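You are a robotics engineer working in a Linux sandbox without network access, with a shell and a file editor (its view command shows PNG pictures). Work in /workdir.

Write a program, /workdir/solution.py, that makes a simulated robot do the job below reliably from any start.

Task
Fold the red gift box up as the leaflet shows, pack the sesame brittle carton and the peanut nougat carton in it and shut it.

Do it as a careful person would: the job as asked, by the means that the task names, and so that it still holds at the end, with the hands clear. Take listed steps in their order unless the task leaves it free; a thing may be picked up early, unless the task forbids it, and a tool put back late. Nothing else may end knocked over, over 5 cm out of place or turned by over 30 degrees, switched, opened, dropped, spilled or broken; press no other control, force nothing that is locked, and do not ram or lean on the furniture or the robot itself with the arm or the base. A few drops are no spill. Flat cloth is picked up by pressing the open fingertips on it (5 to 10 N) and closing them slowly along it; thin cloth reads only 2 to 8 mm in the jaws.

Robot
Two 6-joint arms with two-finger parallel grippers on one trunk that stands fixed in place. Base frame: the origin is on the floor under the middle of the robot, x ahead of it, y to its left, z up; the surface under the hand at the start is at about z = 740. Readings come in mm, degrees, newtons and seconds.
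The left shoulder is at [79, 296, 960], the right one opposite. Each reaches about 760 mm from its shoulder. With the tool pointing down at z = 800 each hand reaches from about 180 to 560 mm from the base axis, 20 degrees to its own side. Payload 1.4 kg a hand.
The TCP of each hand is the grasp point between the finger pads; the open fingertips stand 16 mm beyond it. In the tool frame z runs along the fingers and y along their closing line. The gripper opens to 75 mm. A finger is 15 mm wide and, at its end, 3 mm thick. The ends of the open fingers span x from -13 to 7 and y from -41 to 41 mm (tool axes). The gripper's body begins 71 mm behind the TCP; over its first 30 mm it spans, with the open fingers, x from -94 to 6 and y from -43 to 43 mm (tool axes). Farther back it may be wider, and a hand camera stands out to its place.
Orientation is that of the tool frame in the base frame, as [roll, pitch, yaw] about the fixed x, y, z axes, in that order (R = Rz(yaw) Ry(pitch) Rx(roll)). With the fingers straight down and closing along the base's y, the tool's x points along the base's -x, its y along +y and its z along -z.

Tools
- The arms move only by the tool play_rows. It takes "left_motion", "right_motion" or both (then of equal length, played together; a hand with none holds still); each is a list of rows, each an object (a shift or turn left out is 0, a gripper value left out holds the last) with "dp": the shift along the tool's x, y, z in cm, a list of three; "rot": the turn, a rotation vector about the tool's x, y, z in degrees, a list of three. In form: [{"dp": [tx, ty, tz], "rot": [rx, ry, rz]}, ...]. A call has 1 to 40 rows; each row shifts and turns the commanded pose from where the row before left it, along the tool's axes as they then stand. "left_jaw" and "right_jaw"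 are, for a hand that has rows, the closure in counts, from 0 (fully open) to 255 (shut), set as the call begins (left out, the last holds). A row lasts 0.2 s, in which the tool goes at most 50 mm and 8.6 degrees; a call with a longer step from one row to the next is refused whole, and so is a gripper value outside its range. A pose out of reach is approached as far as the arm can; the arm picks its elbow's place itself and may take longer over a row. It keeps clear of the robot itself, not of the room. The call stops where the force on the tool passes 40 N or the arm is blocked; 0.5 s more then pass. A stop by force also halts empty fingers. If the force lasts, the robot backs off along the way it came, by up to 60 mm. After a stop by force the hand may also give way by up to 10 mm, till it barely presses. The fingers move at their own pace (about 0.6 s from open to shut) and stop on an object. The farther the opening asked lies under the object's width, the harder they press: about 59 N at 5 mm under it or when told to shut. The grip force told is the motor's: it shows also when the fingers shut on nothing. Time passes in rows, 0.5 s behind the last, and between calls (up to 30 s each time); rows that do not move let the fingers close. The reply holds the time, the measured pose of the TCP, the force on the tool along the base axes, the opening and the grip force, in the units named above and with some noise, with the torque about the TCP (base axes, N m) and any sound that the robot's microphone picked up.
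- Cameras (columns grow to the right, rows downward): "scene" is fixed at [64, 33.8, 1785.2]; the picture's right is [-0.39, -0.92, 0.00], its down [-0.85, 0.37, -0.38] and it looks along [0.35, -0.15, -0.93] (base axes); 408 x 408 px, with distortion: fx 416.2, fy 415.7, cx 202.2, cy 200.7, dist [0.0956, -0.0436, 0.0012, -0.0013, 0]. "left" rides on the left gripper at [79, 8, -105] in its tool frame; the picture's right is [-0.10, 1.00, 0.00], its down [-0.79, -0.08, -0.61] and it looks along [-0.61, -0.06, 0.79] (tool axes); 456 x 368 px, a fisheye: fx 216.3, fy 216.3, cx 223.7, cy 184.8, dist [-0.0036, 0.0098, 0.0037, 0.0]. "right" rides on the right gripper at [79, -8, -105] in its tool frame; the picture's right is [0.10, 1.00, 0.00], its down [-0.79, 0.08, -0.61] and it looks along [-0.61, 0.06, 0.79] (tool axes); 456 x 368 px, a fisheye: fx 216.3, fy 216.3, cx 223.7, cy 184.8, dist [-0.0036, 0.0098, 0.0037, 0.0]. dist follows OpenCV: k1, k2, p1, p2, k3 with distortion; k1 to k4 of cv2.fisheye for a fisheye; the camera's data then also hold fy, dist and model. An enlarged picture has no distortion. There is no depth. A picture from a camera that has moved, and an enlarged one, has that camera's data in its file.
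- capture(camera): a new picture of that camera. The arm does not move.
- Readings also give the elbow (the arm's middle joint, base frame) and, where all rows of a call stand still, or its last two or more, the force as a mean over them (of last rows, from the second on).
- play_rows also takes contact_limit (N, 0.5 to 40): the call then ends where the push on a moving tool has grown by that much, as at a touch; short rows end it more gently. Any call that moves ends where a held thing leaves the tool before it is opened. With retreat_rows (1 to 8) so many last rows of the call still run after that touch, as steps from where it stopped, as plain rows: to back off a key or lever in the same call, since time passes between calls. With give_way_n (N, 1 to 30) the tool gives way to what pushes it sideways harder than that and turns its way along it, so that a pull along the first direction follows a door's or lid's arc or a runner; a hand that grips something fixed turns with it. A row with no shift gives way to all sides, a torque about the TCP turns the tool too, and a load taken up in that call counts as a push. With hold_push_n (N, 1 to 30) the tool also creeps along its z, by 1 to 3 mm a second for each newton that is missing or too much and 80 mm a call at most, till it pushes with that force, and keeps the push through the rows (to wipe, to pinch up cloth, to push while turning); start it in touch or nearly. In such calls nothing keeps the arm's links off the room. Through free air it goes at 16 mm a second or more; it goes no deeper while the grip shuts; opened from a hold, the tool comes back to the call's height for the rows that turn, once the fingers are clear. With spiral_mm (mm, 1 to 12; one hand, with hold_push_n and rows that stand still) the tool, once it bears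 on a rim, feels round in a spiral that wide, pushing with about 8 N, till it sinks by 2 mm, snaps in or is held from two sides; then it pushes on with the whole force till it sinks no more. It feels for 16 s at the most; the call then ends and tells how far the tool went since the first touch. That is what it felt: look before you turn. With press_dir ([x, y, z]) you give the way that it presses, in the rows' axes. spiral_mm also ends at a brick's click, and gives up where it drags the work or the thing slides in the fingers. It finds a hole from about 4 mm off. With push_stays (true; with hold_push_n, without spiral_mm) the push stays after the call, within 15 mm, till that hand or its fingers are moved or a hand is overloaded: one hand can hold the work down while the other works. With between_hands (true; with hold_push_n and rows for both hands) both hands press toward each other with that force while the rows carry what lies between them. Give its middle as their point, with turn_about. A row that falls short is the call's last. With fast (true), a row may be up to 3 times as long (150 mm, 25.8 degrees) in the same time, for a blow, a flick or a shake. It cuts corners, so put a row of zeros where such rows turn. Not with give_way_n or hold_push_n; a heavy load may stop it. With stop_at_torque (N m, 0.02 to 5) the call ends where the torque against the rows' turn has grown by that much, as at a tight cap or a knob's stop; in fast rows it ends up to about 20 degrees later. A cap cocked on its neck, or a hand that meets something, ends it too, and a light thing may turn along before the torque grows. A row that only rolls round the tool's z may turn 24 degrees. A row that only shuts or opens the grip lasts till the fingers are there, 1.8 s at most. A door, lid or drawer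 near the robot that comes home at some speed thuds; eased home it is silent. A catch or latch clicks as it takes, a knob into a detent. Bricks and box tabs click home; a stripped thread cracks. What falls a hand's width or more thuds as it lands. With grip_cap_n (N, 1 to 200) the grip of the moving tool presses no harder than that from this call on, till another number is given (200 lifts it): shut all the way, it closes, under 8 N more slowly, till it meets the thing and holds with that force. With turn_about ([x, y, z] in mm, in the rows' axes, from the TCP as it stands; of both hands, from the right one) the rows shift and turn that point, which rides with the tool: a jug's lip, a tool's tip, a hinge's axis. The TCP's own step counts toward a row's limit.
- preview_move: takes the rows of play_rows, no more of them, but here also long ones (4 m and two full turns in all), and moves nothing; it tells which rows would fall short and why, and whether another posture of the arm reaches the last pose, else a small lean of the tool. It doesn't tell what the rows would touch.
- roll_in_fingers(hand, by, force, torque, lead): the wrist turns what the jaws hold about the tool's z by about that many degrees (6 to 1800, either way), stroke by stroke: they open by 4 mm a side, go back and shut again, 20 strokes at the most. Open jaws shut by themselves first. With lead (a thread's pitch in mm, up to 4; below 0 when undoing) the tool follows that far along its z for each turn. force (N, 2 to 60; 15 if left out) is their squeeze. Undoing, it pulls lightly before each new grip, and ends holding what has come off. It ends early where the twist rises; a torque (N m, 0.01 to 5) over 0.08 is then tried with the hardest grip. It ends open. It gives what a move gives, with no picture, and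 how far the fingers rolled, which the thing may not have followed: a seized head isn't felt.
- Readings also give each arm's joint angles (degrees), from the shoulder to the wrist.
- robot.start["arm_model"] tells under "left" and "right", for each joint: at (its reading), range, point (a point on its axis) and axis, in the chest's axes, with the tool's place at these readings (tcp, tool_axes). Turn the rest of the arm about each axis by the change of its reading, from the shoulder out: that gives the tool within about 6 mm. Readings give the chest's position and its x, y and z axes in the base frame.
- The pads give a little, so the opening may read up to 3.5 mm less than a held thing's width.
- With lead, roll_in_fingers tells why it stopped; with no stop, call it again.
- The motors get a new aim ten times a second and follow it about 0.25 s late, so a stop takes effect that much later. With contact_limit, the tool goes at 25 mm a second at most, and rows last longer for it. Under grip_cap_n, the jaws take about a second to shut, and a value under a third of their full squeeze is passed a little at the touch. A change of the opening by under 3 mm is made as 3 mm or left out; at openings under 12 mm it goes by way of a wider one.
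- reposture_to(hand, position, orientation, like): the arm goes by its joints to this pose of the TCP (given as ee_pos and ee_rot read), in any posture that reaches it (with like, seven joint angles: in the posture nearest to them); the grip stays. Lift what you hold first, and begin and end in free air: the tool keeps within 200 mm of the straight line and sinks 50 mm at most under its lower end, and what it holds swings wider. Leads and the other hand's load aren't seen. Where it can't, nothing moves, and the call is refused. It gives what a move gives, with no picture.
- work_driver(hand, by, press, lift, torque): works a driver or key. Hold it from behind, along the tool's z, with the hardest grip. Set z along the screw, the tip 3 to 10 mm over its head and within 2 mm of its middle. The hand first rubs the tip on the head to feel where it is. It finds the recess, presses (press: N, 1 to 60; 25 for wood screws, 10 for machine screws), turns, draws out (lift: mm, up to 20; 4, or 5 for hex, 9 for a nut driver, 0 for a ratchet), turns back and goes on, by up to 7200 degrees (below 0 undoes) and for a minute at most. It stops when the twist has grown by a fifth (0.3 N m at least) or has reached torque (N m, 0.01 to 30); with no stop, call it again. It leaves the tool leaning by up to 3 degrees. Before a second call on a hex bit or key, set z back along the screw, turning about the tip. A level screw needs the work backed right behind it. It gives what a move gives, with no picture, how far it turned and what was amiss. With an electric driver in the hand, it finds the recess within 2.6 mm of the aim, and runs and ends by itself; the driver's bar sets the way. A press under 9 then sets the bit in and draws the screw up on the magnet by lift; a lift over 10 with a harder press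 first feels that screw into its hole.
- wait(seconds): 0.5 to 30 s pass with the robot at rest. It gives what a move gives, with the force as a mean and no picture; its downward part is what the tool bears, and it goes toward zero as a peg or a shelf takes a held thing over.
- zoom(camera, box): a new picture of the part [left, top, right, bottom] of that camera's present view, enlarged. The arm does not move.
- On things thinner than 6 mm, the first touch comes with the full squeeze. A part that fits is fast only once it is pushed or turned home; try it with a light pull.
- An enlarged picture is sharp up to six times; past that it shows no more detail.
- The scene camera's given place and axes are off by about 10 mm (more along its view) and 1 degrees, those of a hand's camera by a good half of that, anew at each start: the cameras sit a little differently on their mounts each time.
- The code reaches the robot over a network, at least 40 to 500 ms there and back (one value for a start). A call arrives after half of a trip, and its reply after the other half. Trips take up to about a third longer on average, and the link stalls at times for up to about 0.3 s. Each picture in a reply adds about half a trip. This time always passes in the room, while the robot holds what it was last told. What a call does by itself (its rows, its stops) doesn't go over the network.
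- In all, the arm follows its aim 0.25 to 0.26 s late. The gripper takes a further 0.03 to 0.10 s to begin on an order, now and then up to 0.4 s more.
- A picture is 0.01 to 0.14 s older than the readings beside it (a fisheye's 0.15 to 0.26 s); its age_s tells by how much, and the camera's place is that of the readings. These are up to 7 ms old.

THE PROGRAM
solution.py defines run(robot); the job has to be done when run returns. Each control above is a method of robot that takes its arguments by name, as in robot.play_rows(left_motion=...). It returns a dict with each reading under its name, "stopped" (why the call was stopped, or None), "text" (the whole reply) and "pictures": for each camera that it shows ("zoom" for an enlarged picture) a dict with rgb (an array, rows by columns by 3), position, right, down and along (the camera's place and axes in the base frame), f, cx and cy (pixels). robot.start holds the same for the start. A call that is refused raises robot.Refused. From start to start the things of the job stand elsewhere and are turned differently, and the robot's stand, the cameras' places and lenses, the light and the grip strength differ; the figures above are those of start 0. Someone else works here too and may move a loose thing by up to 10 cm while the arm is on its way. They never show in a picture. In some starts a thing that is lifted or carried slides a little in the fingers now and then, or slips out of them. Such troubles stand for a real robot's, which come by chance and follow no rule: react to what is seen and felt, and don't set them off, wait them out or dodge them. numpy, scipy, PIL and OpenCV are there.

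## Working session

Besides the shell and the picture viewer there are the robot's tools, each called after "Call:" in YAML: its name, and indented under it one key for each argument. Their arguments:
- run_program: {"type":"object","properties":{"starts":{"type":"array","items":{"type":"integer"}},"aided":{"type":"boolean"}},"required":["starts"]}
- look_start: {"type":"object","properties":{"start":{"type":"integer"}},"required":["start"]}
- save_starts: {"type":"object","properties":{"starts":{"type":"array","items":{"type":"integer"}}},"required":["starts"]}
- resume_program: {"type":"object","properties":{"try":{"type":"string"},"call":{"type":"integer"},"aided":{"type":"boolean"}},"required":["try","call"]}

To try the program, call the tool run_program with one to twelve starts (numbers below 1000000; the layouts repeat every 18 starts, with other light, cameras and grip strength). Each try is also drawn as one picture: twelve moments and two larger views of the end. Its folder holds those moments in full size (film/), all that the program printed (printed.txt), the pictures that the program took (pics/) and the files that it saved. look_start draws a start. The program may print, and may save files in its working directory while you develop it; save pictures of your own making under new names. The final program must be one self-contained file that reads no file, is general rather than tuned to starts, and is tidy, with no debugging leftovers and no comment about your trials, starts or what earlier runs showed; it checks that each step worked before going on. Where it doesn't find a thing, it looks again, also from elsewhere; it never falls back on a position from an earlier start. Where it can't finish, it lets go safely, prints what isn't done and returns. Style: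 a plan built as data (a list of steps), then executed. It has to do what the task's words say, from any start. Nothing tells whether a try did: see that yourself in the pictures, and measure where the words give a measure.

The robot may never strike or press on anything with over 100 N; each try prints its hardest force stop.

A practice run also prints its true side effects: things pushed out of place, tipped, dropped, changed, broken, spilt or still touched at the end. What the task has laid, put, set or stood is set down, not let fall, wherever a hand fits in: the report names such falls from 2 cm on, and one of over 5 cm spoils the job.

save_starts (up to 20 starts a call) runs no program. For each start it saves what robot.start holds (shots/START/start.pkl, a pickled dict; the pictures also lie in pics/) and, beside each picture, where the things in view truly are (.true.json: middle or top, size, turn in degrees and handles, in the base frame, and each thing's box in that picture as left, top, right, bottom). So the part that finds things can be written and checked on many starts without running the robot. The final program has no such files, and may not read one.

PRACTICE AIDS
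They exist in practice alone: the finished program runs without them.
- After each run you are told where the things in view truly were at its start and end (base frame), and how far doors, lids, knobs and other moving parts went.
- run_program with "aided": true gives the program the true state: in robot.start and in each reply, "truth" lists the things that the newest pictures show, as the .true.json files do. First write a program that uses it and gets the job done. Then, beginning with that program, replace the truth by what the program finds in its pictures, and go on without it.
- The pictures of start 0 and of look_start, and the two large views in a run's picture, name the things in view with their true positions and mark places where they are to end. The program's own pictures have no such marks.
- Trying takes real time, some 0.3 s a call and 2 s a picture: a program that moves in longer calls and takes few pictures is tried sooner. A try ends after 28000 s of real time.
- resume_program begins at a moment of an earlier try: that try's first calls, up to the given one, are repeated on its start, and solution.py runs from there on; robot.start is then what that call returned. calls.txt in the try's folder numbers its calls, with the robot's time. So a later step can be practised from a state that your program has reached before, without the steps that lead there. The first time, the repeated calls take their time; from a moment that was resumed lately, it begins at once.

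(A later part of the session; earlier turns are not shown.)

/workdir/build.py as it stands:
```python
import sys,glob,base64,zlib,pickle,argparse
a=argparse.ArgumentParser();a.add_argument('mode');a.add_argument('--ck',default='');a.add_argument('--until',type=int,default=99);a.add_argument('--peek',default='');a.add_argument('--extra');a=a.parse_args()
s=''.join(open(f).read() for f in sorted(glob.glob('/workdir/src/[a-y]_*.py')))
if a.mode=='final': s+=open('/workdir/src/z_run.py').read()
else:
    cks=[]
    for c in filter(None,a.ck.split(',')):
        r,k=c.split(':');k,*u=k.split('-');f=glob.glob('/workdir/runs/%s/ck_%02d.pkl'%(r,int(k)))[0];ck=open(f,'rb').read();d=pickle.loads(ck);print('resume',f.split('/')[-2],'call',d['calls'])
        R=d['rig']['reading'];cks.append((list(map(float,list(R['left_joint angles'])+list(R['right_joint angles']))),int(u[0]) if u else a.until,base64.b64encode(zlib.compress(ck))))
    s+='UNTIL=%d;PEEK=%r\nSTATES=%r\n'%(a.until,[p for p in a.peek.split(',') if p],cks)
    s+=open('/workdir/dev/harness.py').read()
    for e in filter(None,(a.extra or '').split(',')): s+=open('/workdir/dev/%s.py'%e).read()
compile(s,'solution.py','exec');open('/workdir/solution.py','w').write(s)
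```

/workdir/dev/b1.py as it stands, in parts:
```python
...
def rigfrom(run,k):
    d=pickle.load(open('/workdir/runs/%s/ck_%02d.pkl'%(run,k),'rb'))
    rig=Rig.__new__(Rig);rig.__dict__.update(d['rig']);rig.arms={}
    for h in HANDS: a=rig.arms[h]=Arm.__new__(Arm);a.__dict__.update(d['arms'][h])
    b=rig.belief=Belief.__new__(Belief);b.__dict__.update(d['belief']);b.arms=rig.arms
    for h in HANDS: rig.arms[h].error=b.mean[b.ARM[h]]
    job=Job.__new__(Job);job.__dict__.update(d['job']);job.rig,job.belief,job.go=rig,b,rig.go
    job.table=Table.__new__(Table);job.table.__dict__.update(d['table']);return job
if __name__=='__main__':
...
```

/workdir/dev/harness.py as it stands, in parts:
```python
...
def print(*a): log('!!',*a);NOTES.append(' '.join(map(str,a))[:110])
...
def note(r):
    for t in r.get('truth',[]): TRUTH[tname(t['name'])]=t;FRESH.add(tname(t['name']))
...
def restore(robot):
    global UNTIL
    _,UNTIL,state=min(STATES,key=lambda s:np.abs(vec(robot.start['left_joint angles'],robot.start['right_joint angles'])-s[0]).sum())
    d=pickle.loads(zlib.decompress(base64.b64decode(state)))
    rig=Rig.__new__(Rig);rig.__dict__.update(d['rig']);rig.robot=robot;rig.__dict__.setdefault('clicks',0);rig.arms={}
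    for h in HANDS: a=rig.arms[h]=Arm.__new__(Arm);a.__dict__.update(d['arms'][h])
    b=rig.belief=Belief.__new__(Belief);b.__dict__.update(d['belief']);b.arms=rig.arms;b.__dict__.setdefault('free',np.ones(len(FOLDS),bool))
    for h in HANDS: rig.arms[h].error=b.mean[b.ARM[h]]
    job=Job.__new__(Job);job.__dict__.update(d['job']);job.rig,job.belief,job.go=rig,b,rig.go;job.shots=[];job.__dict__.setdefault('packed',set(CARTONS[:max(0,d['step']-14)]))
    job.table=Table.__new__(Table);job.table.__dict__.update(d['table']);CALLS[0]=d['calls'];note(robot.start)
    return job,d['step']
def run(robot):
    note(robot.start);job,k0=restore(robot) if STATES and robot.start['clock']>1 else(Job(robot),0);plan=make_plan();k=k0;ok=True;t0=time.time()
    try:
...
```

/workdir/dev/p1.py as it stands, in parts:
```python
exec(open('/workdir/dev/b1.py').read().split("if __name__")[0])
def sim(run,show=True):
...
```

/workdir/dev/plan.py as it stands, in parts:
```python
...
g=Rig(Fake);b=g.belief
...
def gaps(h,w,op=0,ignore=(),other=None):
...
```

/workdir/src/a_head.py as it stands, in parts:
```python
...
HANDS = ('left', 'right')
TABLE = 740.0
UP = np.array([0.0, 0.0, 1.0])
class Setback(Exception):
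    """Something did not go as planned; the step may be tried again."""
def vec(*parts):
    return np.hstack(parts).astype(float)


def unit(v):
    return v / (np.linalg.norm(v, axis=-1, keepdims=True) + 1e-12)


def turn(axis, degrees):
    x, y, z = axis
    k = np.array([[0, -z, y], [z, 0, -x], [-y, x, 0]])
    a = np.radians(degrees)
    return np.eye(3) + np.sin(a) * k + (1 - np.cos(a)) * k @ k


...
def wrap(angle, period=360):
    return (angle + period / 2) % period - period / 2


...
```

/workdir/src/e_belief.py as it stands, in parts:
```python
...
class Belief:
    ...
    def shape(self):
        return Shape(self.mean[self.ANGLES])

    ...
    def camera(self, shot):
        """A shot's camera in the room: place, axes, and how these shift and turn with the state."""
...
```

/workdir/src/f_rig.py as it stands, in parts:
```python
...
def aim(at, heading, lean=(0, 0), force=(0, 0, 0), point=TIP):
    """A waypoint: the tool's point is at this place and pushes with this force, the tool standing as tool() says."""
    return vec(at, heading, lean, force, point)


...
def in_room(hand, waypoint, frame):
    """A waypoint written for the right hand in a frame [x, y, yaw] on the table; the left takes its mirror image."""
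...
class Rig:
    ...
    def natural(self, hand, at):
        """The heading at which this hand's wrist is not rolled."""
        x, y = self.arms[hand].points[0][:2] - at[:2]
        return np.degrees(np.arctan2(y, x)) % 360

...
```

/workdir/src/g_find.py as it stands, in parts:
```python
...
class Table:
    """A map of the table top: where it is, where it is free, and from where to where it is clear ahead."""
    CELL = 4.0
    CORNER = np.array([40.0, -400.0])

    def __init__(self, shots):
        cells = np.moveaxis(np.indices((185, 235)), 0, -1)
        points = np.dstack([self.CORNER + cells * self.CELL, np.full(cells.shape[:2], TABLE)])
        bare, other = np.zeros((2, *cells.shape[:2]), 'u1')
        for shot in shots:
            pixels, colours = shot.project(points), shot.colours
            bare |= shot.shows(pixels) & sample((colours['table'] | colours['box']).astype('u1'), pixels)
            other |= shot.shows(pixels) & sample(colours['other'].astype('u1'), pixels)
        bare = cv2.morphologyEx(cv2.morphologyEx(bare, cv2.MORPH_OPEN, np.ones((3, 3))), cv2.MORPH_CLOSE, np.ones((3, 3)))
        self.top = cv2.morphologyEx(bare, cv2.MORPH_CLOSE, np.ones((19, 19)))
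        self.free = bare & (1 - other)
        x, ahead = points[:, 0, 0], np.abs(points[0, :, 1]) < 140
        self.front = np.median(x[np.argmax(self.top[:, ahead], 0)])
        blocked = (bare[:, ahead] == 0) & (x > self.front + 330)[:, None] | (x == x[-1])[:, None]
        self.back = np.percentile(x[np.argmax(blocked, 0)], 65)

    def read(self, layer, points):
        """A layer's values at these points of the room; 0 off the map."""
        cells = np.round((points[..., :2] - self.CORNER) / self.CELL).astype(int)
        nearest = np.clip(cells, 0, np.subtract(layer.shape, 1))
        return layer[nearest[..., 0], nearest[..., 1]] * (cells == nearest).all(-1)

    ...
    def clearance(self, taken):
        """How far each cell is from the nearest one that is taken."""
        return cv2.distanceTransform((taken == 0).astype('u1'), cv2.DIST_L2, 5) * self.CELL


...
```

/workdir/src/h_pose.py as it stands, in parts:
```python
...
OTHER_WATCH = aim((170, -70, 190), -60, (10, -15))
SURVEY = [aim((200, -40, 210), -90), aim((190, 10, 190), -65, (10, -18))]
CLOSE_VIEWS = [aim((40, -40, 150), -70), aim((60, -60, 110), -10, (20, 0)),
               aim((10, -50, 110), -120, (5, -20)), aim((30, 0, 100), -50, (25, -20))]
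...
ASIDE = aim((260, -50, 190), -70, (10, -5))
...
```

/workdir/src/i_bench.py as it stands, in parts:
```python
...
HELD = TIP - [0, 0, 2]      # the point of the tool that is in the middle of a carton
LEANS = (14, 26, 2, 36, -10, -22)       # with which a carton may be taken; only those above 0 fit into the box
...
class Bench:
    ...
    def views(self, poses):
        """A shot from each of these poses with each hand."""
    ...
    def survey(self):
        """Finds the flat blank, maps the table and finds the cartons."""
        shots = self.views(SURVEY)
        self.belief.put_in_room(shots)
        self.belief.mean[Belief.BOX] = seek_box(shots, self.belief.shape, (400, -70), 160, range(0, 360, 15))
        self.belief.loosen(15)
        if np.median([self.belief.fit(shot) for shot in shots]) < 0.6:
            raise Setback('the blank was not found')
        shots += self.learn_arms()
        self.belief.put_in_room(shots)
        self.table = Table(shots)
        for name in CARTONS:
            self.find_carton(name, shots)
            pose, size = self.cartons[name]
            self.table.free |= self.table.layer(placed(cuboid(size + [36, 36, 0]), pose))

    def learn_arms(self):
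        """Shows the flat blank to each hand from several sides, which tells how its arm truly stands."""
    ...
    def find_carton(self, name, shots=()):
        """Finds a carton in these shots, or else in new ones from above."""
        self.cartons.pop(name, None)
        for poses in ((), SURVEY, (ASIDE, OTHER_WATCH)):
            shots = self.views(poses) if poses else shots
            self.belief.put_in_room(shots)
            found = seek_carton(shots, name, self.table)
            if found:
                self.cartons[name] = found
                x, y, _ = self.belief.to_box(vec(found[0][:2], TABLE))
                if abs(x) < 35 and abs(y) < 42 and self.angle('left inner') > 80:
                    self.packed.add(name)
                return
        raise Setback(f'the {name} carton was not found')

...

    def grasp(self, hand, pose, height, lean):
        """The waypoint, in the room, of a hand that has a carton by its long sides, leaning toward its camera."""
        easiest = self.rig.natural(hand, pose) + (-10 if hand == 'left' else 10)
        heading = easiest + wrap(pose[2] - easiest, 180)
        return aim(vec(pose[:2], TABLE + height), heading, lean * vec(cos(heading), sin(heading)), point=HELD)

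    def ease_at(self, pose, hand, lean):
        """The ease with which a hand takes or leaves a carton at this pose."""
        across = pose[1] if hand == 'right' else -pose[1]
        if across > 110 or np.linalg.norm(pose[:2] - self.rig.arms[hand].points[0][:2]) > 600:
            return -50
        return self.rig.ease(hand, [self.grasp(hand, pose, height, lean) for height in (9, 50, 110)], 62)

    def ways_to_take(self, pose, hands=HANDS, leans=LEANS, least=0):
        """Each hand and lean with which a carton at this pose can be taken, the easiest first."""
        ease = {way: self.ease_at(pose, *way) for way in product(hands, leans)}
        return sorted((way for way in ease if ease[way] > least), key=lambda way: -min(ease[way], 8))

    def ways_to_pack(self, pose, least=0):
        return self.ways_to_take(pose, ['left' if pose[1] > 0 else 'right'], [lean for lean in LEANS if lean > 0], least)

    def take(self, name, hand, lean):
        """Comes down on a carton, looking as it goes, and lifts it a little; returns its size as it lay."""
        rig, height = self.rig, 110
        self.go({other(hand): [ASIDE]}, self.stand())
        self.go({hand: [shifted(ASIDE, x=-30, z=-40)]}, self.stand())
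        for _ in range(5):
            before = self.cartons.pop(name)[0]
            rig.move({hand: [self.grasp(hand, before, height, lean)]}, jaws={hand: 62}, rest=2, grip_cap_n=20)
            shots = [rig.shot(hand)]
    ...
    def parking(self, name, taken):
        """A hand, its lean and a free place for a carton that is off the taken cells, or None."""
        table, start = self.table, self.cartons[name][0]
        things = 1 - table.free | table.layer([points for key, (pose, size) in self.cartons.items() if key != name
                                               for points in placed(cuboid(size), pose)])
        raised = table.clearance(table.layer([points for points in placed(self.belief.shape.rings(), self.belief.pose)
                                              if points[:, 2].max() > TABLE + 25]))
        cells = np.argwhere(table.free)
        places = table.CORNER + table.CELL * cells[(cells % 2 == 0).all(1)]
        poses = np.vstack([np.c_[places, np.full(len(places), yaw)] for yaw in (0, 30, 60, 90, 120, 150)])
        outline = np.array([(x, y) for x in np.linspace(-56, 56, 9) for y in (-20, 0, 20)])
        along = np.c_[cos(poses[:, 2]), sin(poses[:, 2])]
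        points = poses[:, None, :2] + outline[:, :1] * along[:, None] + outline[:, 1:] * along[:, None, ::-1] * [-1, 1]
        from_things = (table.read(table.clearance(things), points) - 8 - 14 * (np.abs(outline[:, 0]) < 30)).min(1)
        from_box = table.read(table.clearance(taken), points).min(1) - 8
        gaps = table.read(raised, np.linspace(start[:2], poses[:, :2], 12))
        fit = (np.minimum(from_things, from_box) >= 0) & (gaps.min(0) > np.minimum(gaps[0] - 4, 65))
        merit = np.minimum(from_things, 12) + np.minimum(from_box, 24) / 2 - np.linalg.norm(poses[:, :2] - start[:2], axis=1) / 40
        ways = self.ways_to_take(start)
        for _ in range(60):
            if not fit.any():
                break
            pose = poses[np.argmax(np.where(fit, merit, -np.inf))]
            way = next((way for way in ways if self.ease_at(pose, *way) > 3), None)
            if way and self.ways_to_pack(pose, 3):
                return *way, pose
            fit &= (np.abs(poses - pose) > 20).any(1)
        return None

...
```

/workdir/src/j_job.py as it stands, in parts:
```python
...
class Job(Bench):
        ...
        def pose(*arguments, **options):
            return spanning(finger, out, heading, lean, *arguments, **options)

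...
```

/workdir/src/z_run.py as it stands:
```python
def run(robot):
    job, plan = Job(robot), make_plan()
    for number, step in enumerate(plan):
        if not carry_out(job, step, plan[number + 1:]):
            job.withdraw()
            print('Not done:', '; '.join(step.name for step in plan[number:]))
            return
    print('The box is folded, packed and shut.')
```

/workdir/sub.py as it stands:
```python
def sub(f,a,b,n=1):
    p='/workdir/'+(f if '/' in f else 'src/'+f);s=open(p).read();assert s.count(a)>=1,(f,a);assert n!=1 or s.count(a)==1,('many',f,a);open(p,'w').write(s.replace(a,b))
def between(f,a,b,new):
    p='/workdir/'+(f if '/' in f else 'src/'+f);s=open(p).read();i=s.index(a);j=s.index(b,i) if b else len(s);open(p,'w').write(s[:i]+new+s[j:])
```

View /workdir/pics/m0.png

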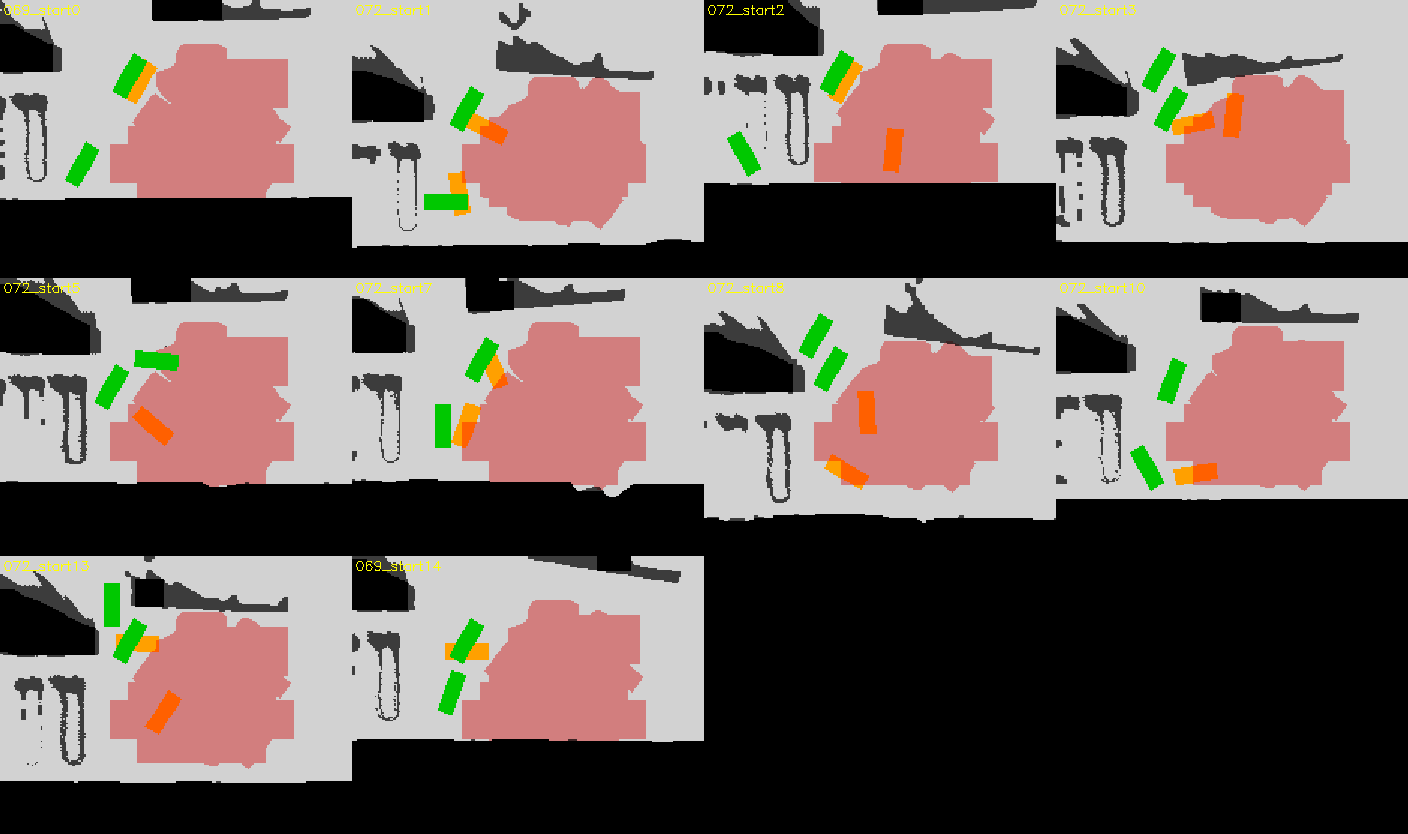

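```bash
cd /workdir; python3 - <<'EOF'
from sub import *
sub('g_find.py',"CORNER = np.array([40.0, -400.0])","CORNER = np.array([40.0, -560.0])")
sub('g_find.py',"np.indices((185, 235))","np.indices((185, 280))")
sub('g_find.py',"return cv2.distanceTransform((taken == 0).astype('u1'), cv2.DIST_L2, 5) * self.CELL","return np.minimum(cv2.distanceTransform((taken == 0).astype('u1'), cv2.DIST_L2, 5), 250) * self.CELL")
sub('h_pose.py',"CLOSE_VIEWS =","OUTWARD = aim((370, -20, 215), -90)\nCLOSE_VIEWS =")
sub('i_bench.py',"        shots += self.learn_arms()\n","        shots += self.learn_arms() + self.views([OUTWARD])\n")
sub('i_bench.py',"for poses in ((), SURVEY, (ASIDE, OTHER_WATCH)):","for poses in ((), SURVEY, (OUTWARD, OTHER_WATCH)):")
between('i_bench.py',"    def grasp(self","    def ways_to_pack",'''    def grasp(self, hand, pose, height, lean):
        """The waypoint, in the room, of a hand that has a carton by its long sides, leaning toward its camera.

        Far from its shoulder the hand also leans a little across the carton.
        """
        easiest = self.rig.natural(hand, pose) + (-10 if hand == 'left' else 10)
        heading = easiest + wrap(pose[2] - easiest, 180)
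        along, across = turn(UP, heading)[:2, :2].T
        home = self.rig.arms[hand].points[0][:2] - pose[:2]
        side_lean = np.interp(np.linalg.norm(home), [450, 510], [0, 9]) * (unit(home) @ across)
        return aim(vec(pose[:2], TABLE + height), heading, lean * along + side_lean * across, point=HELD)

    def stretch(self, hand, places):
        """How far these places are from a hand's shoulder; inf for those well over on the other hand's side."""
        distance = np.linalg.norm(places[..., :2] - self.rig.arms[hand].points[0][:2], axis=-1)
        return np.where(places[..., 1] * (1 if hand == 'right' else -1) < 110, distance, np.inf)

    def ease_at(self, pose, hand, lean):
        """The ease with which a hand takes or leaves a carton at this pose."""
        if self.stretch(hand, pose) > 620:
            return -50
        return self.rig.ease(hand, [self.grasp(hand, pose, height, lean) for height in (9, 50, 110)], 62)

    def ways_to_take(self, pose, hands=HANDS, leans=LEANS, least=0):
        """Each hand and lean with which a carton at this pose can be taken, the easiest first."""
        ease = {way: self.ease_at(pose, *way) for way in product(hands, leans)}
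        return sorted((way for way in ease if ease[way] > least), key=lambda way: -min(ease[way], 8))

''')
between('i_bench.py',"        fit = (np.minimum(from_things","            if not fit.any()",'''        ways = self.ways_to_take(start) or self.ways_to_take(start, least=-8)
        if not ways:
            raise Setback(f'the {name} carton is out of reach')
        stretch = np.min([self.stretch(hand, poses) for hand in {hand for hand, _ in ways}], 0)
        fit = (np.minimum(from_things, from_box) >= 0) & (gaps.min(0) > np.minimum(gaps[0] - 4, 65)) & (stretch < 580)
        merit = np.minimum(from_things, 20) / 2 + np.minimum(from_box, 24) / 2 - np.maximum(stretch - 480, 0) / 8
        merit -= np.linalg.norm(poses[:, :2] - start[:2], axis=1) / 50
        for _ in range(150):
''')
sub('dev/b1.py',"job.table.__dict__.update(d['table']);return job","job.table.__dict__.update(d['table'])\n    T=job.table\n    if T.free.shape[1]==235: T.free,T.top=[np.pad(np.pad(a,((0,0),(40,0)),mode='edge'),((0,0),(0,5))) for a in(T.free,T.top)]\n    return job")
sub('dev/harness.py',"job.table.__dict__.update(d['table']);CALLS[0]=d['calls'];note(robot.start)","job.table.__dict__.update(d['table']);CALLS[0]=d['calls'];note(robot.start);T=job.table\n    if T.free.shape[1]==235: T.free,T.top=[np.pad(np.pad(a,((0,0),(40,0)),mode='edge'),((0,0),(0,5))) for a in(T.free,T.top)]")
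EOF
python3 dev/p1.py 069_start0 072_start{1,2,3,5,7,8,10,13} 069_start14 | cut -c1-420
cat > /tmp/t.py <<'EOF'
exec(open('/workdir/dev/b1.py').read().split("if __name__")[0])
j=rigfrom('072_start5',1);g=j.rig
for p in([559,123,85],[570,123,70],[555,104,70],[555,104,100],[560,172,75]):
    print(p,[(h[0],l,round(float(j.ease_at(vec(p),h,l)),1)) for h in HANDS for l in LEANS if j.ease_at(vec(p),h,l)>-50])
for h in HANDS: print(g.ease(h,[in_room(h,OUTWARD,vec(x,y,a)) for x in(280,420) for y in(-70,50) for a in(-102,-78)],75),[round(float(g.ease(h,[in_room(h,OUTWARD,vec(x,y,-90))],75))) for x in(280,420) for y in(-70,50)])
EOF
python3 /tmp/t.py
```

```text
069_start0 252.0 724.0 1s 4:ses [561 165 148]->[528 224 150] l26 [[('left', 14)], [('left', 14)]]
072_start1 128.0 584.0 2s 1:ses [ 262  252 -171]->[288 296   0] l-22 | 1:pea [437 182  63]->[488 232 150] l14 [[('left', 2)], [('left', 14)]]
072_start2 292.0 744.0 2s 1:pea [562 162 150]->[376 464  30] l26 | 1:ses [378  33 174]->[ 376 -456    0] r14 [[('right', 14)], [('left', 14)]]
072_start3 136.0 588.8 2s 1:pea [448 174 101]->[480 248   0] l14 | 1:ses [471  66 174]->[328 296   0] l14 [[('left', 14)], [('left', 14)]]
072_start5 236.0 716.0 2s 1:ses [384 130  49]->[480 248   0] l14 | 1:pea [559 120  84]->[320 472   0] l14 [[('left', 14)], [('left', 2)]]
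072_start7 236.0 708.0 2s 1:ses [385 234 160]->[384 296   0] l14 | 1:pea [ 542  163 -158]->[528 208 150] l14 [[('left', 14)], [('left', 14)]]
072_start8 140.0 620.8 2s 1:ses [261 157  61]->[264 456  90] l36 | 1:pea [ 420  104 -176]->[536 200 150] l14 | dragl(25, 0)=4 [[('left', 14)], [('left', 14)]]
072_start10 192.0 660.0 1s 1:ses [256 165  99]->[296 296   0] l2 [[('left', 2)], [('left', 14)]]
072_start13 176.0 640.0 2s 1:pea [546 173  88]->[536 200 150] l14 | 1:ses [361 103 147]->[ 360 -344    0] r14 [[('right', 14)], [('left', 14)]]
069_start14 288.0 768.0 1s 1:pea [523 232  89]->[536 288  90] l14 [[('left', 14)], [('left', 14)]]
[559, 123, 85] [('l', 14, 7.9), ('l', 26, 11.7), ('l', 2, 1.9), ('l', 36, 14.0), ('l', -10, -10.6)]
[570, 123, 70] [('l', 14, 2.9), ('l', 26, 1.3), ('l', 2, 3.1), ('l', 36, -1.9), ('l', -10, 1.8), ('l', -22, -1.3)]
[555, 104, 70] [('l', 14, 6.3), ('l', 26, 6.0), ('l', 2, 5.4), ('l', 36, 4.7), ('l', -10, 3.4), ('l', -22, -0.6)]
[555, 104, 100] [('l', 14, 5.5), ('l', 26, 14.3), ('l', 2, -10.6), ('l', 36, 19.6)]
[560, 172, 75] [('l', 14, 11.2), ('l', 26, 10.2), ('l', 2, 11.2), ('l', 36, 8.5), ('l', -10, 10.3), ('l', -22, 8.5)]
-4.0 [9, 9, 4, 1]
-4.0 [10, 10, 1, 4]
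```

```bash
cd /workdir; sed -i 's/OUTWARD = aim((370, -20, 215), -90)/OUTWARD = aim((370, 10, 210), -90)/' src/h_pose.py; python3 build.py dev
```

```text
(no output)
```

Call:
run_program:
  starts: [4,6,9,11,12,15,16,17,1,5]
  aided: true

```text
start 4: the program ran to its end; ended at 582 s after 358 calls; force stops 0; side effects: none; picture: runs/075_start4/film.png
truly, at the start (base frame, mm): red gift box middle [332.0, -115.0, 741.0], turned -51.0 degrees; sesame brittle carton middle [277.0, 189.0, 749.0], turned 70.0 degrees; red gift box inside top [335.0, -113.0, 742.0], turned -51.0 degrees; peanut nougat carton middle [383.0, 208.0, 749.0], turned 114.0 degrees; purple flat plug middle [391.0, 472.0, 745.0], turned -90.0 degrees; purple lead middle [272.0, 450.0, 742.0]; purple round plug middle [392.0, 428.0, 746.0], turned -90.0 degrees; red gift box front wall middle [269.0, -167.0, 741.0], turned to 0.0 degrees (shut 90.0, open 0.0); green flat plug middle [391.0, 362.0, 745.0], turned -90.0 degrees; red gift box left front ear middle [207.0, -89.0, 741.0], turned to -0.0 degrees (shut 90.0, open 0.0); red gift box left outer wall middle [265.0, -32.0, 741.0], turned to -0.0 degrees (shut 90.0, open 0.0); red gift box back wall middle [397.0, -63.0, 741.0], turned to -0.0 degrees (shut 90.0, open 0.0); red gift box right front ear middle [332.0, -243.0, 741.0], turned to -0.0 degrees (shut 90.0, open 0.0); red gift box right outer wall middle [400.0, -199.0, 741.0], turned to -0.0 degrees (shut 90.0, open 0.0); green lead middle [272.0, 340.0, 742.0]; red gift box left wall top middle [245.0, -7.0, 741.0], turned to 0.0 degrees (shut 90.0, open 0.0)
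truly, at the end (base frame, mm): red gift box middle [376.0, -9.0, 741.0], turned -92.0 degrees; sesame brittle carton middle [272.0, 456.0, 753.0], turned 150.0 degrees; red gift box inside top [380.0, -9.0, 742.0], turned -92.0 degrees; peanut nougat carton middle [520.0, 208.0, 749.0], turned 150.0 degrees; red gift box right lid wing middle [448.0, -101.0, 851.0], turned to 22.9 degrees (shut 90.0, open 0.0); red gift box left lid wing middle [462.0, 80.0, 847.0], turned to 0.2 degrees (shut 90.0, open 0.0); red gift box right front ear middle [293.0, -106.0, 751.0], turned to 0.2 degrees (shut 90.0, open 0.0); red gift box right inner wall middle [370.0, -179.0, 741.0], turned to 0.1 degrees (shut 90.0, open 0.0); red gift box right wall top middle [371.0, -148.0, 741.0], turned to -0.1 degrees (shut 90.0, open 0.0); red gift box left front ear middle [300.0, 93.0, 751.0], turned to 1.1 degrees (shut 90.0, open 0.0); red gift box left inner wall middle [381.0, 160.0, 741.0], turned to 0.1 degrees (shut 90.0, open 0.0); red gift box left wall top middle [380.0, 130.0, 741.0], turned to -0.1 degrees (shut 90.0, open 0.0); red gift box right outer wall middle [372.0, -117.0, 741.0], turned to 0.0 degrees (shut 90.0, open 0.0); red gift box left outer wall middle [379.0, 98.0, 741.0], turned to -0.0 degrees (shut 90.0, open 0.0); red gift box right back ear middle [435.0, -109.0, 768.0], turned to -16.3 degrees (shut 90.0, open 0.0); red gift box left back ear middle [442.0, 87.0, 768.0], turned to -16.2 degrees (shut 90.0, open 0.0)
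truly, parts that move: red gift box front wall turns from 90 (shut) to 0 (open) degrees: 0 at the start, 0 to 53.4 on the way, 20.6 at the end; red gift box left front ear turns from 90 (shut) to 0 (open) degrees: -0 at the start, -0 to 2.9 on the way, 1.1 at the end; red gift box left outer wall turns from 90 (shut) to 0 (open) degrees: -0 at the start, -0.3 to 4.2 on the way, -0 at the end; red gift box back wall turns from 90 (shut) to 0 (open) degrees: -0 at the start, -0.6 to 87.1 on the way, 83.9 at the end; red gift box right front ear turns from 90 (shut) to 0 (open) degrees: -0 at the start, -0 to 0.3 on the way, 0.2 at the end; red gift box right outer wall turns from 90 (shut) to 0 (open) degrees: -0 at the start, -1.5 to 0.3 on the way, 0 at the end; red gift box left wall top turns from 90 (shut) to 0 (open) degrees: 0 at the start, -0.6 to 1.7 on the way, -0.1 at the end; red gift box right wall top turns from 90 (shut) to 0 (open) degrees: 0 at the start, -0.1 to 0.3 on the way, -0.1 at the end
FAILED step 5 t=581 real=619 again 3 | raise the front wall: a move fell short (out of reach) | again 5 | raise the front wall: a move fell short (out of reach) | again 5 | raise the front wall: a move fell short (out of reach) | again 5 | raise the front wall: a move fell short (out of reach) | again 5 | raise the front wall: a move fell short (out of reach)

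start 6: the program ran to its end; ended at 530 s after 268 calls; force stops 0; side effects: none; picture: runs/075_start6/film.png
truly, at the start (base frame, mm): red gift box middle [289.0, -189.0, 741.0], turned -97.0 degrees; sesame brittle carton middle [291.0, 102.0, 749.0], turned 45.0 degrees; red gift box inside top [293.0, -190.0, 742.0], turned -97.0 degrees; peanut nougat carton middle [467.0, 106.0, 749.0], turned 11.0 degrees; purple lead middle [322.0, 400.0, 742.0]; green lead middle [322.0, 290.0, 742.0]; purple flat plug middle [441.0, 422.0, 745.0], turned -90.0 degrees; purple round plug middle [442.0, 378.0, 746.0], turned -90.0 degrees; red gift box back wall middle [371.0, -199.0, 741.0], turned to -0.0 degrees (shut 90.0, open 0.0); red gift box right back ear middle [357.0, -298.0, 741.0], turned to 0.0 degrees (shut 90.0, open 0.0); red gift box right outer wall middle [276.0, -296.0, 741.0], turned to -0.0 degrees (shut 90.0, open 0.0); green flat plug middle [441.0, 312.0, 745.0], turned -90.0 degrees; red gift box right wall top middle [272.0, -327.0, 741.0], turned to 0.0 degrees (shut 90.0, open 0.0); red gift box lid middle [452.0, -210.0, 741.0], turned to -0.0 degrees (shut 90.0, open 0.0); red gift box front wall middle [208.0, -179.0, 741.0], turned to 0.0 degrees (shut 90.0, open 0.0); red gift box left back ear middle [382.0, -101.0, 741.0], turned to 0.0 degrees (shut 90.0, open 0.0)
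truly, at the end (base frame, mm): red gift box middle [378.0, -6.0, 741.0], turned -127.0 degrees; sesame brittle carton middle [255.0, 472.0, 751.0], turned -120.0 degrees; red gift box inside top [381.0, -8.0, 742.0], turned -127.0 degrees; peanut nougat carton middle [342.0, 456.0, 752.0], turned 46.0 degrees; red gift box right inner wall middle [277.0, -142.0, 741.0], turned to 0.0 degrees (shut 90.0, open 0.0); red gift box right wall top middle [295.0, -117.0, 741.0], turned to 0.1 degrees (shut 90.0, open 0.0); red gift box left front ear middle [372.0, 122.0, 741.0], turned to 0.4 degrees (shut 90.0, open 0.0); red gift box right outer wall middle [314.0, -92.0, 741.0], turned to 0.0 degrees (shut 90.0, open 0.0); red gift box right back ear middle [384.0, -134.0, 741.0], turned to 0.3 degrees (shut 90.0, open 0.0); red gift box left wall top middle [461.0, 105.0, 741.0], turned to 0.2 degrees (shut 90.0, open 0.0); red gift box left outer wall middle [442.0, 80.0, 741.0], turned to 0.0 degrees (shut 90.0, open 0.0); red gift box right front ear middle [254.0, -38.0, 741.0], turned to 0.2 degrees (shut 90.0, open 0.0); red gift box left inner wall middle [479.0, 130.0, 741.0], turned to -0.0 degrees (shut 90.0, open 0.0); green round plug middle [442.0, 268.0, 746.0], turned -90.0 degrees; green lead middle [322.0, 290.0, 742.0]; red gift box front wall middle [312.0, 43.0, 741.0], turned to 0.1 degrees (shut 90.0, open 0.0)
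truly, parts that move: red gift box back wall turns from 90 (shut) to 0 (open) degrees: -0 at the start, -0.3 to -0 on the way, -0 at the end; red gift box right back ear turns from 90 (shut) to 0 (open) degrees: 0 at the start, 0 to 0.3 on the way, 0.3 at the end; red gift box right outer wall turns from 90 (shut) to 0 (open) degrees: -0 at the start, -0 to 0.3 on the way, 0 at the end; red gift box right wall top turns from 90 (shut) to 0 (open) degrees: 0 at the start, 0 to 0.2 on the way, 0.1 at the end; red gift box lid turns from 90 (shut) to 0 (open) degrees: -0 at the start, -0 to 0.2 on the way, 0.1 at the end; red gift box front wall turns from 90 (shut) to 0 (open) degrees: 0 at the start, -0.1 to 1 on the way, 0.1 at the end; red gift box left back ear turns from 90 (shut) to 0 (open) degrees: 0 at the start, 0 to 0.5 on the way, 0.5 at the end; red gift box left outer wall turns from 90 (shut) to 0 (open) degrees: -0 at the start, -0.1 to 0.3 on the way, 0 at the end
FAILED step 3 t=529 real=497 again 3 | again 3 | again 3 | again 3

start 9: the program ran to its end; ended at 1259 s after 607 calls; force stops 1, the hardest at 40 N; side effects: none; picture: runs/075_start9/film.png
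truly, at the start (base frame, mm): red gift box middle [355.0, -129.0, 741.0], turned -98.0 degrees; sesame brittle carton middle [377.0, 206.0, 749.0], turned 6.0 degrees; red gift box inside top [359.0, -130.0, 742.0], turned -98.0 degrees; peanut nougat carton middle [438.0, 36.0, 751.0], turned 150.0 degrees; red gift box right outer wall middle [340.0, -235.0, 741.0], turned to -0.0 degrees (shut 90.0, open 0.0); red gift box right wall top middle [336.0, -266.0, 741.0], turned to -0.0 degrees (shut 90.0, open 0.0); red gift box right front ear middle [261.0, -216.0, 741.0], turned to -0.0 degrees (shut 90.0, open 0.0); red gift box right back ear middle [421.0, -239.0, 741.0], turned to 0.0 degrees (shut 90.0, open 0.0); red gift box right inner wall middle [331.0, -297.0, 741.0], turned to -0.0 degrees (shut 90.0, open 0.0); red gift box front wall middle [274.0, -117.0, 741.0], turned to -0.0 degrees (shut 90.0, open 0.0); red gift box back wall middle [437.0, -141.0, 741.0], turned to 0.0 degrees (shut 90.0, open 0.0); red gift box right lid wing middle [506.0, -243.0, 741.0], turned to 0.0 degrees (shut 90.0, open 0.0); red gift box left outer wall middle [371.0, -23.0, 741.0], turned to -0.0 degrees (shut 90.0, open 0.0); red gift box lid middle [518.0, -152.0, 741.0], turned to -0.0 degrees (shut 90.0, open 0.0); red gift box left front ear middle [289.0, -19.0, 741.0], turned to -0.0 degrees (shut 90.0, open 0.0); red gift box left back ear middle [450.0, -42.0, 741.0], turned to 0.0 degrees (shut 90.0, open 0.0)
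truly, at the end (base frame, mm): red gift box middle [344.0, -3.0, 741.0], turned -92.0 degrees; red gift box right wall top middle [341.0, -79.0, 799.0], turned to 87.5 degrees (shut 90.0, open 0.0); red gift box left wall top middle [346.0, 74.0, 799.0], turned to 88.0 degrees (shut 90.0, open 0.0); red gift box right lid wing middle [340.0, -73.0, 777.0], turned to 88.9 degrees (shut 90.0, open 0.0); red gift box right outer wall middle [341.0, -81.0, 770.0], turned to 89.5 degrees (shut 90.0, open 0.0); red gift box left outer wall middle [346.0, 76.0, 770.0], turned to 89.5 degrees (shut 90.0, open 0.0); red gift box right back ear middle [371.0, -80.0, 768.0], turned to 89.5 degrees (shut 90.0, open 0.0); red gift box lid middle [344.0, -3.0, 798.0], turned to 89.4 degrees (shut 90.0, open 0.0); red gift box front wall middle [290.0, -1.0, 770.0], turned to 89.1 degrees (shut 90.0, open 0.0); green lead middle [372.0, 290.0, 742.0]; red gift box back wall middle [397.0, -4.0, 770.0], turned to 91.3 degrees (shut 90.0, open 0.0); green round plug middle [492.0, 268.0, 746.0], turned -90.0 degrees; green flat plug middle [491.0, 312.0, 745.0], turned -90.0 degrees; purple lead middle [372.0, 400.0, 742.0]; purple round plug middle [492.0, 378.0, 746.0], turned -90.0 degrees; purple flat plug middle [491.0, 422.0, 745.0], turned -90.0 degrees
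truly, parts that move: red gift box right outer wall turns from 90 (shut) to 0 (open) degrees: -0 at the start, -2.1 to 90.5 on the way, 89.5 at the end; red gift box right wall top turns from 90 (shut) to 0 (open) degrees: -0 at the start, -0.3 to 103.6 on the way, 87.5 at the end; red gift box right front ear turns from 90 (shut) to 0 (open) degrees: -0 at the start, -8.9 to 161.9 on the way, 89.5 at the end; red gift box right back ear turns from 90 (shut) to 0 (open) degrees: 0 at the start, -47.2 to 165.3 on the way, 89.5 at the end; red gift box right inner wall turns from 90 (shut) to 0 (open) degrees: -0 at the start, -0 to 105.2 on the way, 91.8 at the end; red gift box front wall turns from 90 (shut) to 0 (open) degrees: -0 at the start, -0 to 145.4 on the way, 89.1 at the end; red gift box back wall turns from 90 (shut) to 0 (open) degrees: 0 at the start, -0.3 to 92.1 on the way, 91.3 at the end; red gift box right lid wing turns from 90 (shut) to 0 (open) degrees: 0 at the start, 0 to 106 on the way, 88.9 at the end
OK step 19 t=1258 real=1314 again 3 | roll the left inner wall in: a move fell short (stopped in row 2 (right hand): the force on the tool passed it | again 12

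start 11: the program ran to its end; ended at 74 s after 74 calls; force stops 0; side effects: none; picture: runs/075_start11/film.png
truly, at the start (base frame, mm): red gift box middle [559.0, -168.0, 741.0], turned 150.0 degrees; sesame brittle carton middle [372.0, 223.0, 749.0], turned 133.0 degrees; red gift box inside top [557.0, -172.0, 742.0], turned 150.0 degrees; peanut nougat carton middle [377.0, -1.0, 749.0], turned 29.0 degrees; red gift box right back ear middle [433.0, -188.0, 741.0], turned to 0.0 degrees (shut 90.0, open 0.0); red gift box right lid wing middle [396.0, -264.0, 741.0], turned to 0.0 degrees (shut 90.0, open 0.0); red gift box right inner wall middle [413.0, -82.0, 741.0], turned to 0.0 degrees (shut 90.0, open 0.0); red gift box right wall top middle [440.0, -98.0, 741.0], turned to 0.0 degrees (shut 90.0, open 0.0); red gift box right outer wall middle [467.0, -114.0, 741.0], turned to -0.0 degrees (shut 90.0, open 0.0); red gift box lid middle [476.0, -310.0, 741.0], turned to -0.0 degrees (shut 90.0, open 0.0); red gift box back wall middle [517.0, -239.0, 741.0], turned to -0.0 degrees (shut 90.0, open 0.0); red gift box right front ear middle [515.0, -48.0, 741.0], turned to -0.0 degrees (shut 90.0, open 0.0); red gift box tuck flap middle [437.0, -377.0, 741.0], turned to -0.0 degrees (shut 90.0, open 0.0); green lead middle [422.0, 340.0, 742.0]; red gift box front wall middle [601.0, -97.0, 741.0], turned to 0.0 degrees (shut 90.0, open 0.0); red gift box left lid wing middle [554.0, -357.0, 741.0], turned to 0.0 degrees (shut 90.0, open 0.0)
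truly, at the end (base frame, mm): red gift box middle [559.0, -168.0, 741.0], turned 150.0 degrees; sesame brittle carton middle [372.0, 223.0, 749.0], turned 133.0 degrees; red gift box inside top [557.0, -172.0, 742.0], turned 150.0 degrees; peanut nougat carton middle [377.0, -1.0, 749.0], turned 29.0 degrees; red gift box right inner wall middle [413.0, -82.0, 741.0], turned to 0.0 degrees (shut 90.0, open 0.0); red gift box right wall top middle [440.0, -98.0, 741.0], turned to 0.0 degrees (shut 90.0, open 0.0); red gift box right outer wall middle [467.0, -114.0, 741.0], turned to -0.0 degrees (shut 90.0, open 0.0); red gift box right front ear middle [515.0, -48.0, 741.0], turned to -0.0 degrees (shut 90.0, open 0.0); red gift box right back ear middle [433.0, -188.0, 741.0], turned to 0.0 degrees (shut 90.0, open 0.0); red gift box right lid wing middle [396.0, -264.0, 741.0], turned to 0.0 degrees (shut 90.0, open 0.0); red gift box front wall middle [601.0, -97.0, 741.0], turned to 0.0 degrees (shut 90.0, open 0.0); red gift box tuck flap middle [437.0, -377.0, 741.0], turned to -0.0 degrees (shut 90.0, open 0.0); red gift box lid middle [476.0, -310.0, 741.0], turned to -0.0 degrees (shut 90.0, open 0.0); red gift box back wall middle [517.0, -239.0, 741.0], turned to -0.0 degrees (shut 90.0, open 0.0); price ticket middle [436.0, -540.0, 768.0], turned -90.0 degrees; red gift box left lid wing middle [554.0, -357.0, 741.0], turned to 0.0 degrees (shut 90.0, open 0.0)
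truly, parts that move: red gift box right back ear turns from 90 (shut) to 0 (open) degrees: 0 at the start, 0 to 0 on the way, 0 at the end; red gift box right lid wing turns from 90 (shut) to 0 (open) degrees: 0 at the start, 0 to 0 on the way, 0 at the end; red gift box right inner wall turns from 90 (shut) to 0 (open) degrees: 0 at the start, 0 to 0 on the way, 0 at the end; red gift box right wall top turns from 90 (shut) to 0 (open) degrees: 0 at the start, 0 to 0 on the way, 0 at the end; red gift box right outer wall turns from 90 (shut) to 0 (open) degrees: -0 at the start, -0 to -0 on the way, -0 at the end; red gift box lid turns from 90 (shut) to 0 (open) degrees: -0 at the start, -0 to -0 on the way, -0 at the end; red gift box back wall turns from 90 (shut) to 0 (open) degrees: -0 at the start, -0 to -0 on the way, -0 at the end; red gift box right front ear turns from 90 (shut) to 0 (open) degrees: -0 at the start, -0 to -0 on the way, -0 at the end
FAILED step 0 t=74 real=72 find the blank and the cartons: the box does not look as it should | again 0 | find the blank and the cartons: the box does not look as it should | again 0 | find the blank and the cartons: the box does not look as it should | again 0 | find the blank and the cartons: the box does not look as it should | again 0 | find the blank and the cartons: the box does not look as it should

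start 12: the program ran to its end; ended at 1090 s after 556 calls; force stops 0; side effects: none; picture: runs/075_start12/film.png
truly, at the start (base frame, mm): red gift box middle [405.0, -19.0, 741.0], turned -76.0 degrees; sesame brittle carton middle [329.0, 228.0, 749.0], turned -170.0 degrees; red gift box inside top [409.0, -18.0, 742.0], turned -76.0 degrees; peanut nougat carton middle [376.0, 350.0, 749.0], turned -132.0 degrees; price ticket middle [386.0, -440.0, 768.0], turned -90.0 degrees; ticket rest middle [385.0, -440.0, 749.0], turned -90.0 degrees; wheel housing middle [465.0, -540.0, 783.0], turned -96.0 degrees; catch cup middle [335.0, -548.0, 757.0], turned -82.0 degrees; green lead middle [372.0, 440.0, 742.0]; red gift box left inner wall middle [364.0, 146.0, 741.0], turned to 0.0 degrees (shut 90.0, open 0.0); green round plug middle [492.0, 418.0, 746.0], turned -90.0 degrees; red gift box left wall top middle [372.0, 116.0, 741.0], turned to 0.0 degrees (shut 90.0, open 0.0); green flat plug middle [491.0, 462.0, 745.0], turned -90.0 degrees; dispenser stand middle [433.0, -680.0, 790.0], turned -90.0 degrees; red gift box left outer wall middle [379.0, 85.0, 741.0], turned to -0.0 degrees (shut 90.0, open 0.0); red gift box left back ear middle [460.0, 97.0, 741.0], turned to 0.0 degrees (shut 90.0, open 0.0)
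truly, at the end (base frame, mm): red gift box middle [346.0, -1.0, 741.0], turned -88.0 degrees; red gift box left wall top middle [344.0, 75.0, 799.0], turned to 87.4 degrees (shut 90.0, open 0.0); red gift box right wall top middle [349.0, -77.0, 799.0], turned to 88.1 degrees (shut 90.0, open 0.0); red gift box right lid wing middle [348.0, -71.0, 775.0], turned to 89.0 degrees (shut 90.0, open 0.0); red gift box left outer wall middle [343.0, 77.0, 770.0], turned to 89.5 degrees (shut 90.0, open 0.0); red gift box right outer wall middle [349.0, -80.0, 770.0], turned to 89.5 degrees (shut 90.0, open 0.0); red gift box left inner wall middle [344.0, 72.0, 771.0], turned to 91.9 degrees (shut 90.0, open 0.0); red gift box right inner wall middle [349.0, -74.0, 771.0], turned to 91.2 degrees (shut 90.0, open 0.0); red gift box right back ear middle [378.0, -76.0, 768.0], turned to 89.5 degrees (shut 90.0, open 0.0); red gift box lid middle [346.0, -1.0, 797.0], turned to 90.9 degrees (shut 90.0, open 0.0); red gift box front wall middle [292.0, -3.0, 770.0], turned to 89.1 degrees (shut 90.0, open 0.0); red gift box back wall middle [399.0, 1.0, 770.0], turned to 91.3 degrees (shut 90.0, open 0.0); price ticket middle [386.0, -440.0, 768.0], turned -90.0 degrees; ticket rest middle [385.0, -440.0, 749.0], turned -90.0 degrees; green lead middle [372.0, 440.0, 742.0]; green round plug middle [492.0, 418.0, 746.0], turned -90.0 degrees
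truly, parts that move: red gift box left inner wall turns from 90 (shut) to 0 (open) degrees: 0 at the start, -0.2 to 112.5 on the way, 91.9 at the end; red gift box left wall top turns from 90 (shut) to 0 (open) degrees: 0 at the start, -0.5 to 100.4 on the way, 87.4 at the end; red gift box left outer wall turns from 90 (shut) to 0 (open) degrees: -0 at the start, -3.2 to 90.5 on the way, 89.5 at the end; red gift box left back ear turns from 90 (shut) to 0 (open) degrees: 0 at the start, -59.5 to 159.9 on the way, 89.5 at the end; red gift box right front ear turns from 90 (shut) to 0 (open) degrees: -0 at the start, -9 to 163.1 on the way, 89.5 at the end; red gift box right wall top turns from 90 (shut) to 0 (open) degrees: 0 at the start, -0.3 to 102.9 on the way, 88.1 at the end; red gift box right inner wall turns from 90 (shut) to 0 (open) degrees: 0 at the start, 0 to 110.4 on the way, 91.2 at the end; red gift box right outer wall turns from 90 (shut) to 0 (open) degrees: -0 at the start, -2.6 to 90.5 on the way, 89.5 at the end
OK step 19 t=1090 real=1180

start 15: the program ran to its end; ended at 1228 s after 556 calls; force stops 0; side effects: none; picture: runs/075_start15/film.png
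truly, at the start (base frame, mm): red gift box middle [343.0, -192.0, 741.0], turned -88.0 degrees; sesame brittle carton middle [295.0, 74.0, 749.0], turned -57.0 degrees; red gift box inside top [347.0, -192.0, 742.0], turned -88.0 degrees; peanut nougat carton middle [427.0, 17.0, 749.0], turned 129.0 degrees; red gift box right outer wall middle [347.0, -300.0, 741.0], turned to -0.0 degrees (shut 90.0, open 0.0); red gift box right wall top middle [348.0, -331.0, 741.0], turned to 0.0 degrees (shut 90.0, open 0.0); red gift box right inner wall middle [350.0, -362.0, 741.0], turned to 0.0 degrees (shut 90.0, open 0.0); red gift box right back ear middle [428.0, -288.0, 741.0], turned to 0.0 degrees (shut 90.0, open 0.0); red gift box right front ear middle [266.0, -295.0, 741.0], turned to -0.0 degrees (shut 90.0, open 0.0); purple lead middle [322.0, 350.0, 742.0]; red gift box back wall middle [426.0, -189.0, 741.0], turned to -0.0 degrees (shut 90.0, open 0.0); red gift box front wall middle [261.0, -195.0, 741.0], turned to 0.0 degrees (shut 90.0, open 0.0); red gift box right lid wing middle [512.0, -277.0, 741.0], turned to 0.0 degrees (shut 90.0, open 0.0); purple flat plug middle [441.0, 372.0, 745.0], turned -90.0 degrees; red gift box lid middle [507.0, -186.0, 741.0], turned to -0.0 degrees (shut 90.0, open 0.0); purple round plug middle [442.0, 328.0, 746.0], turned -90.0 degrees
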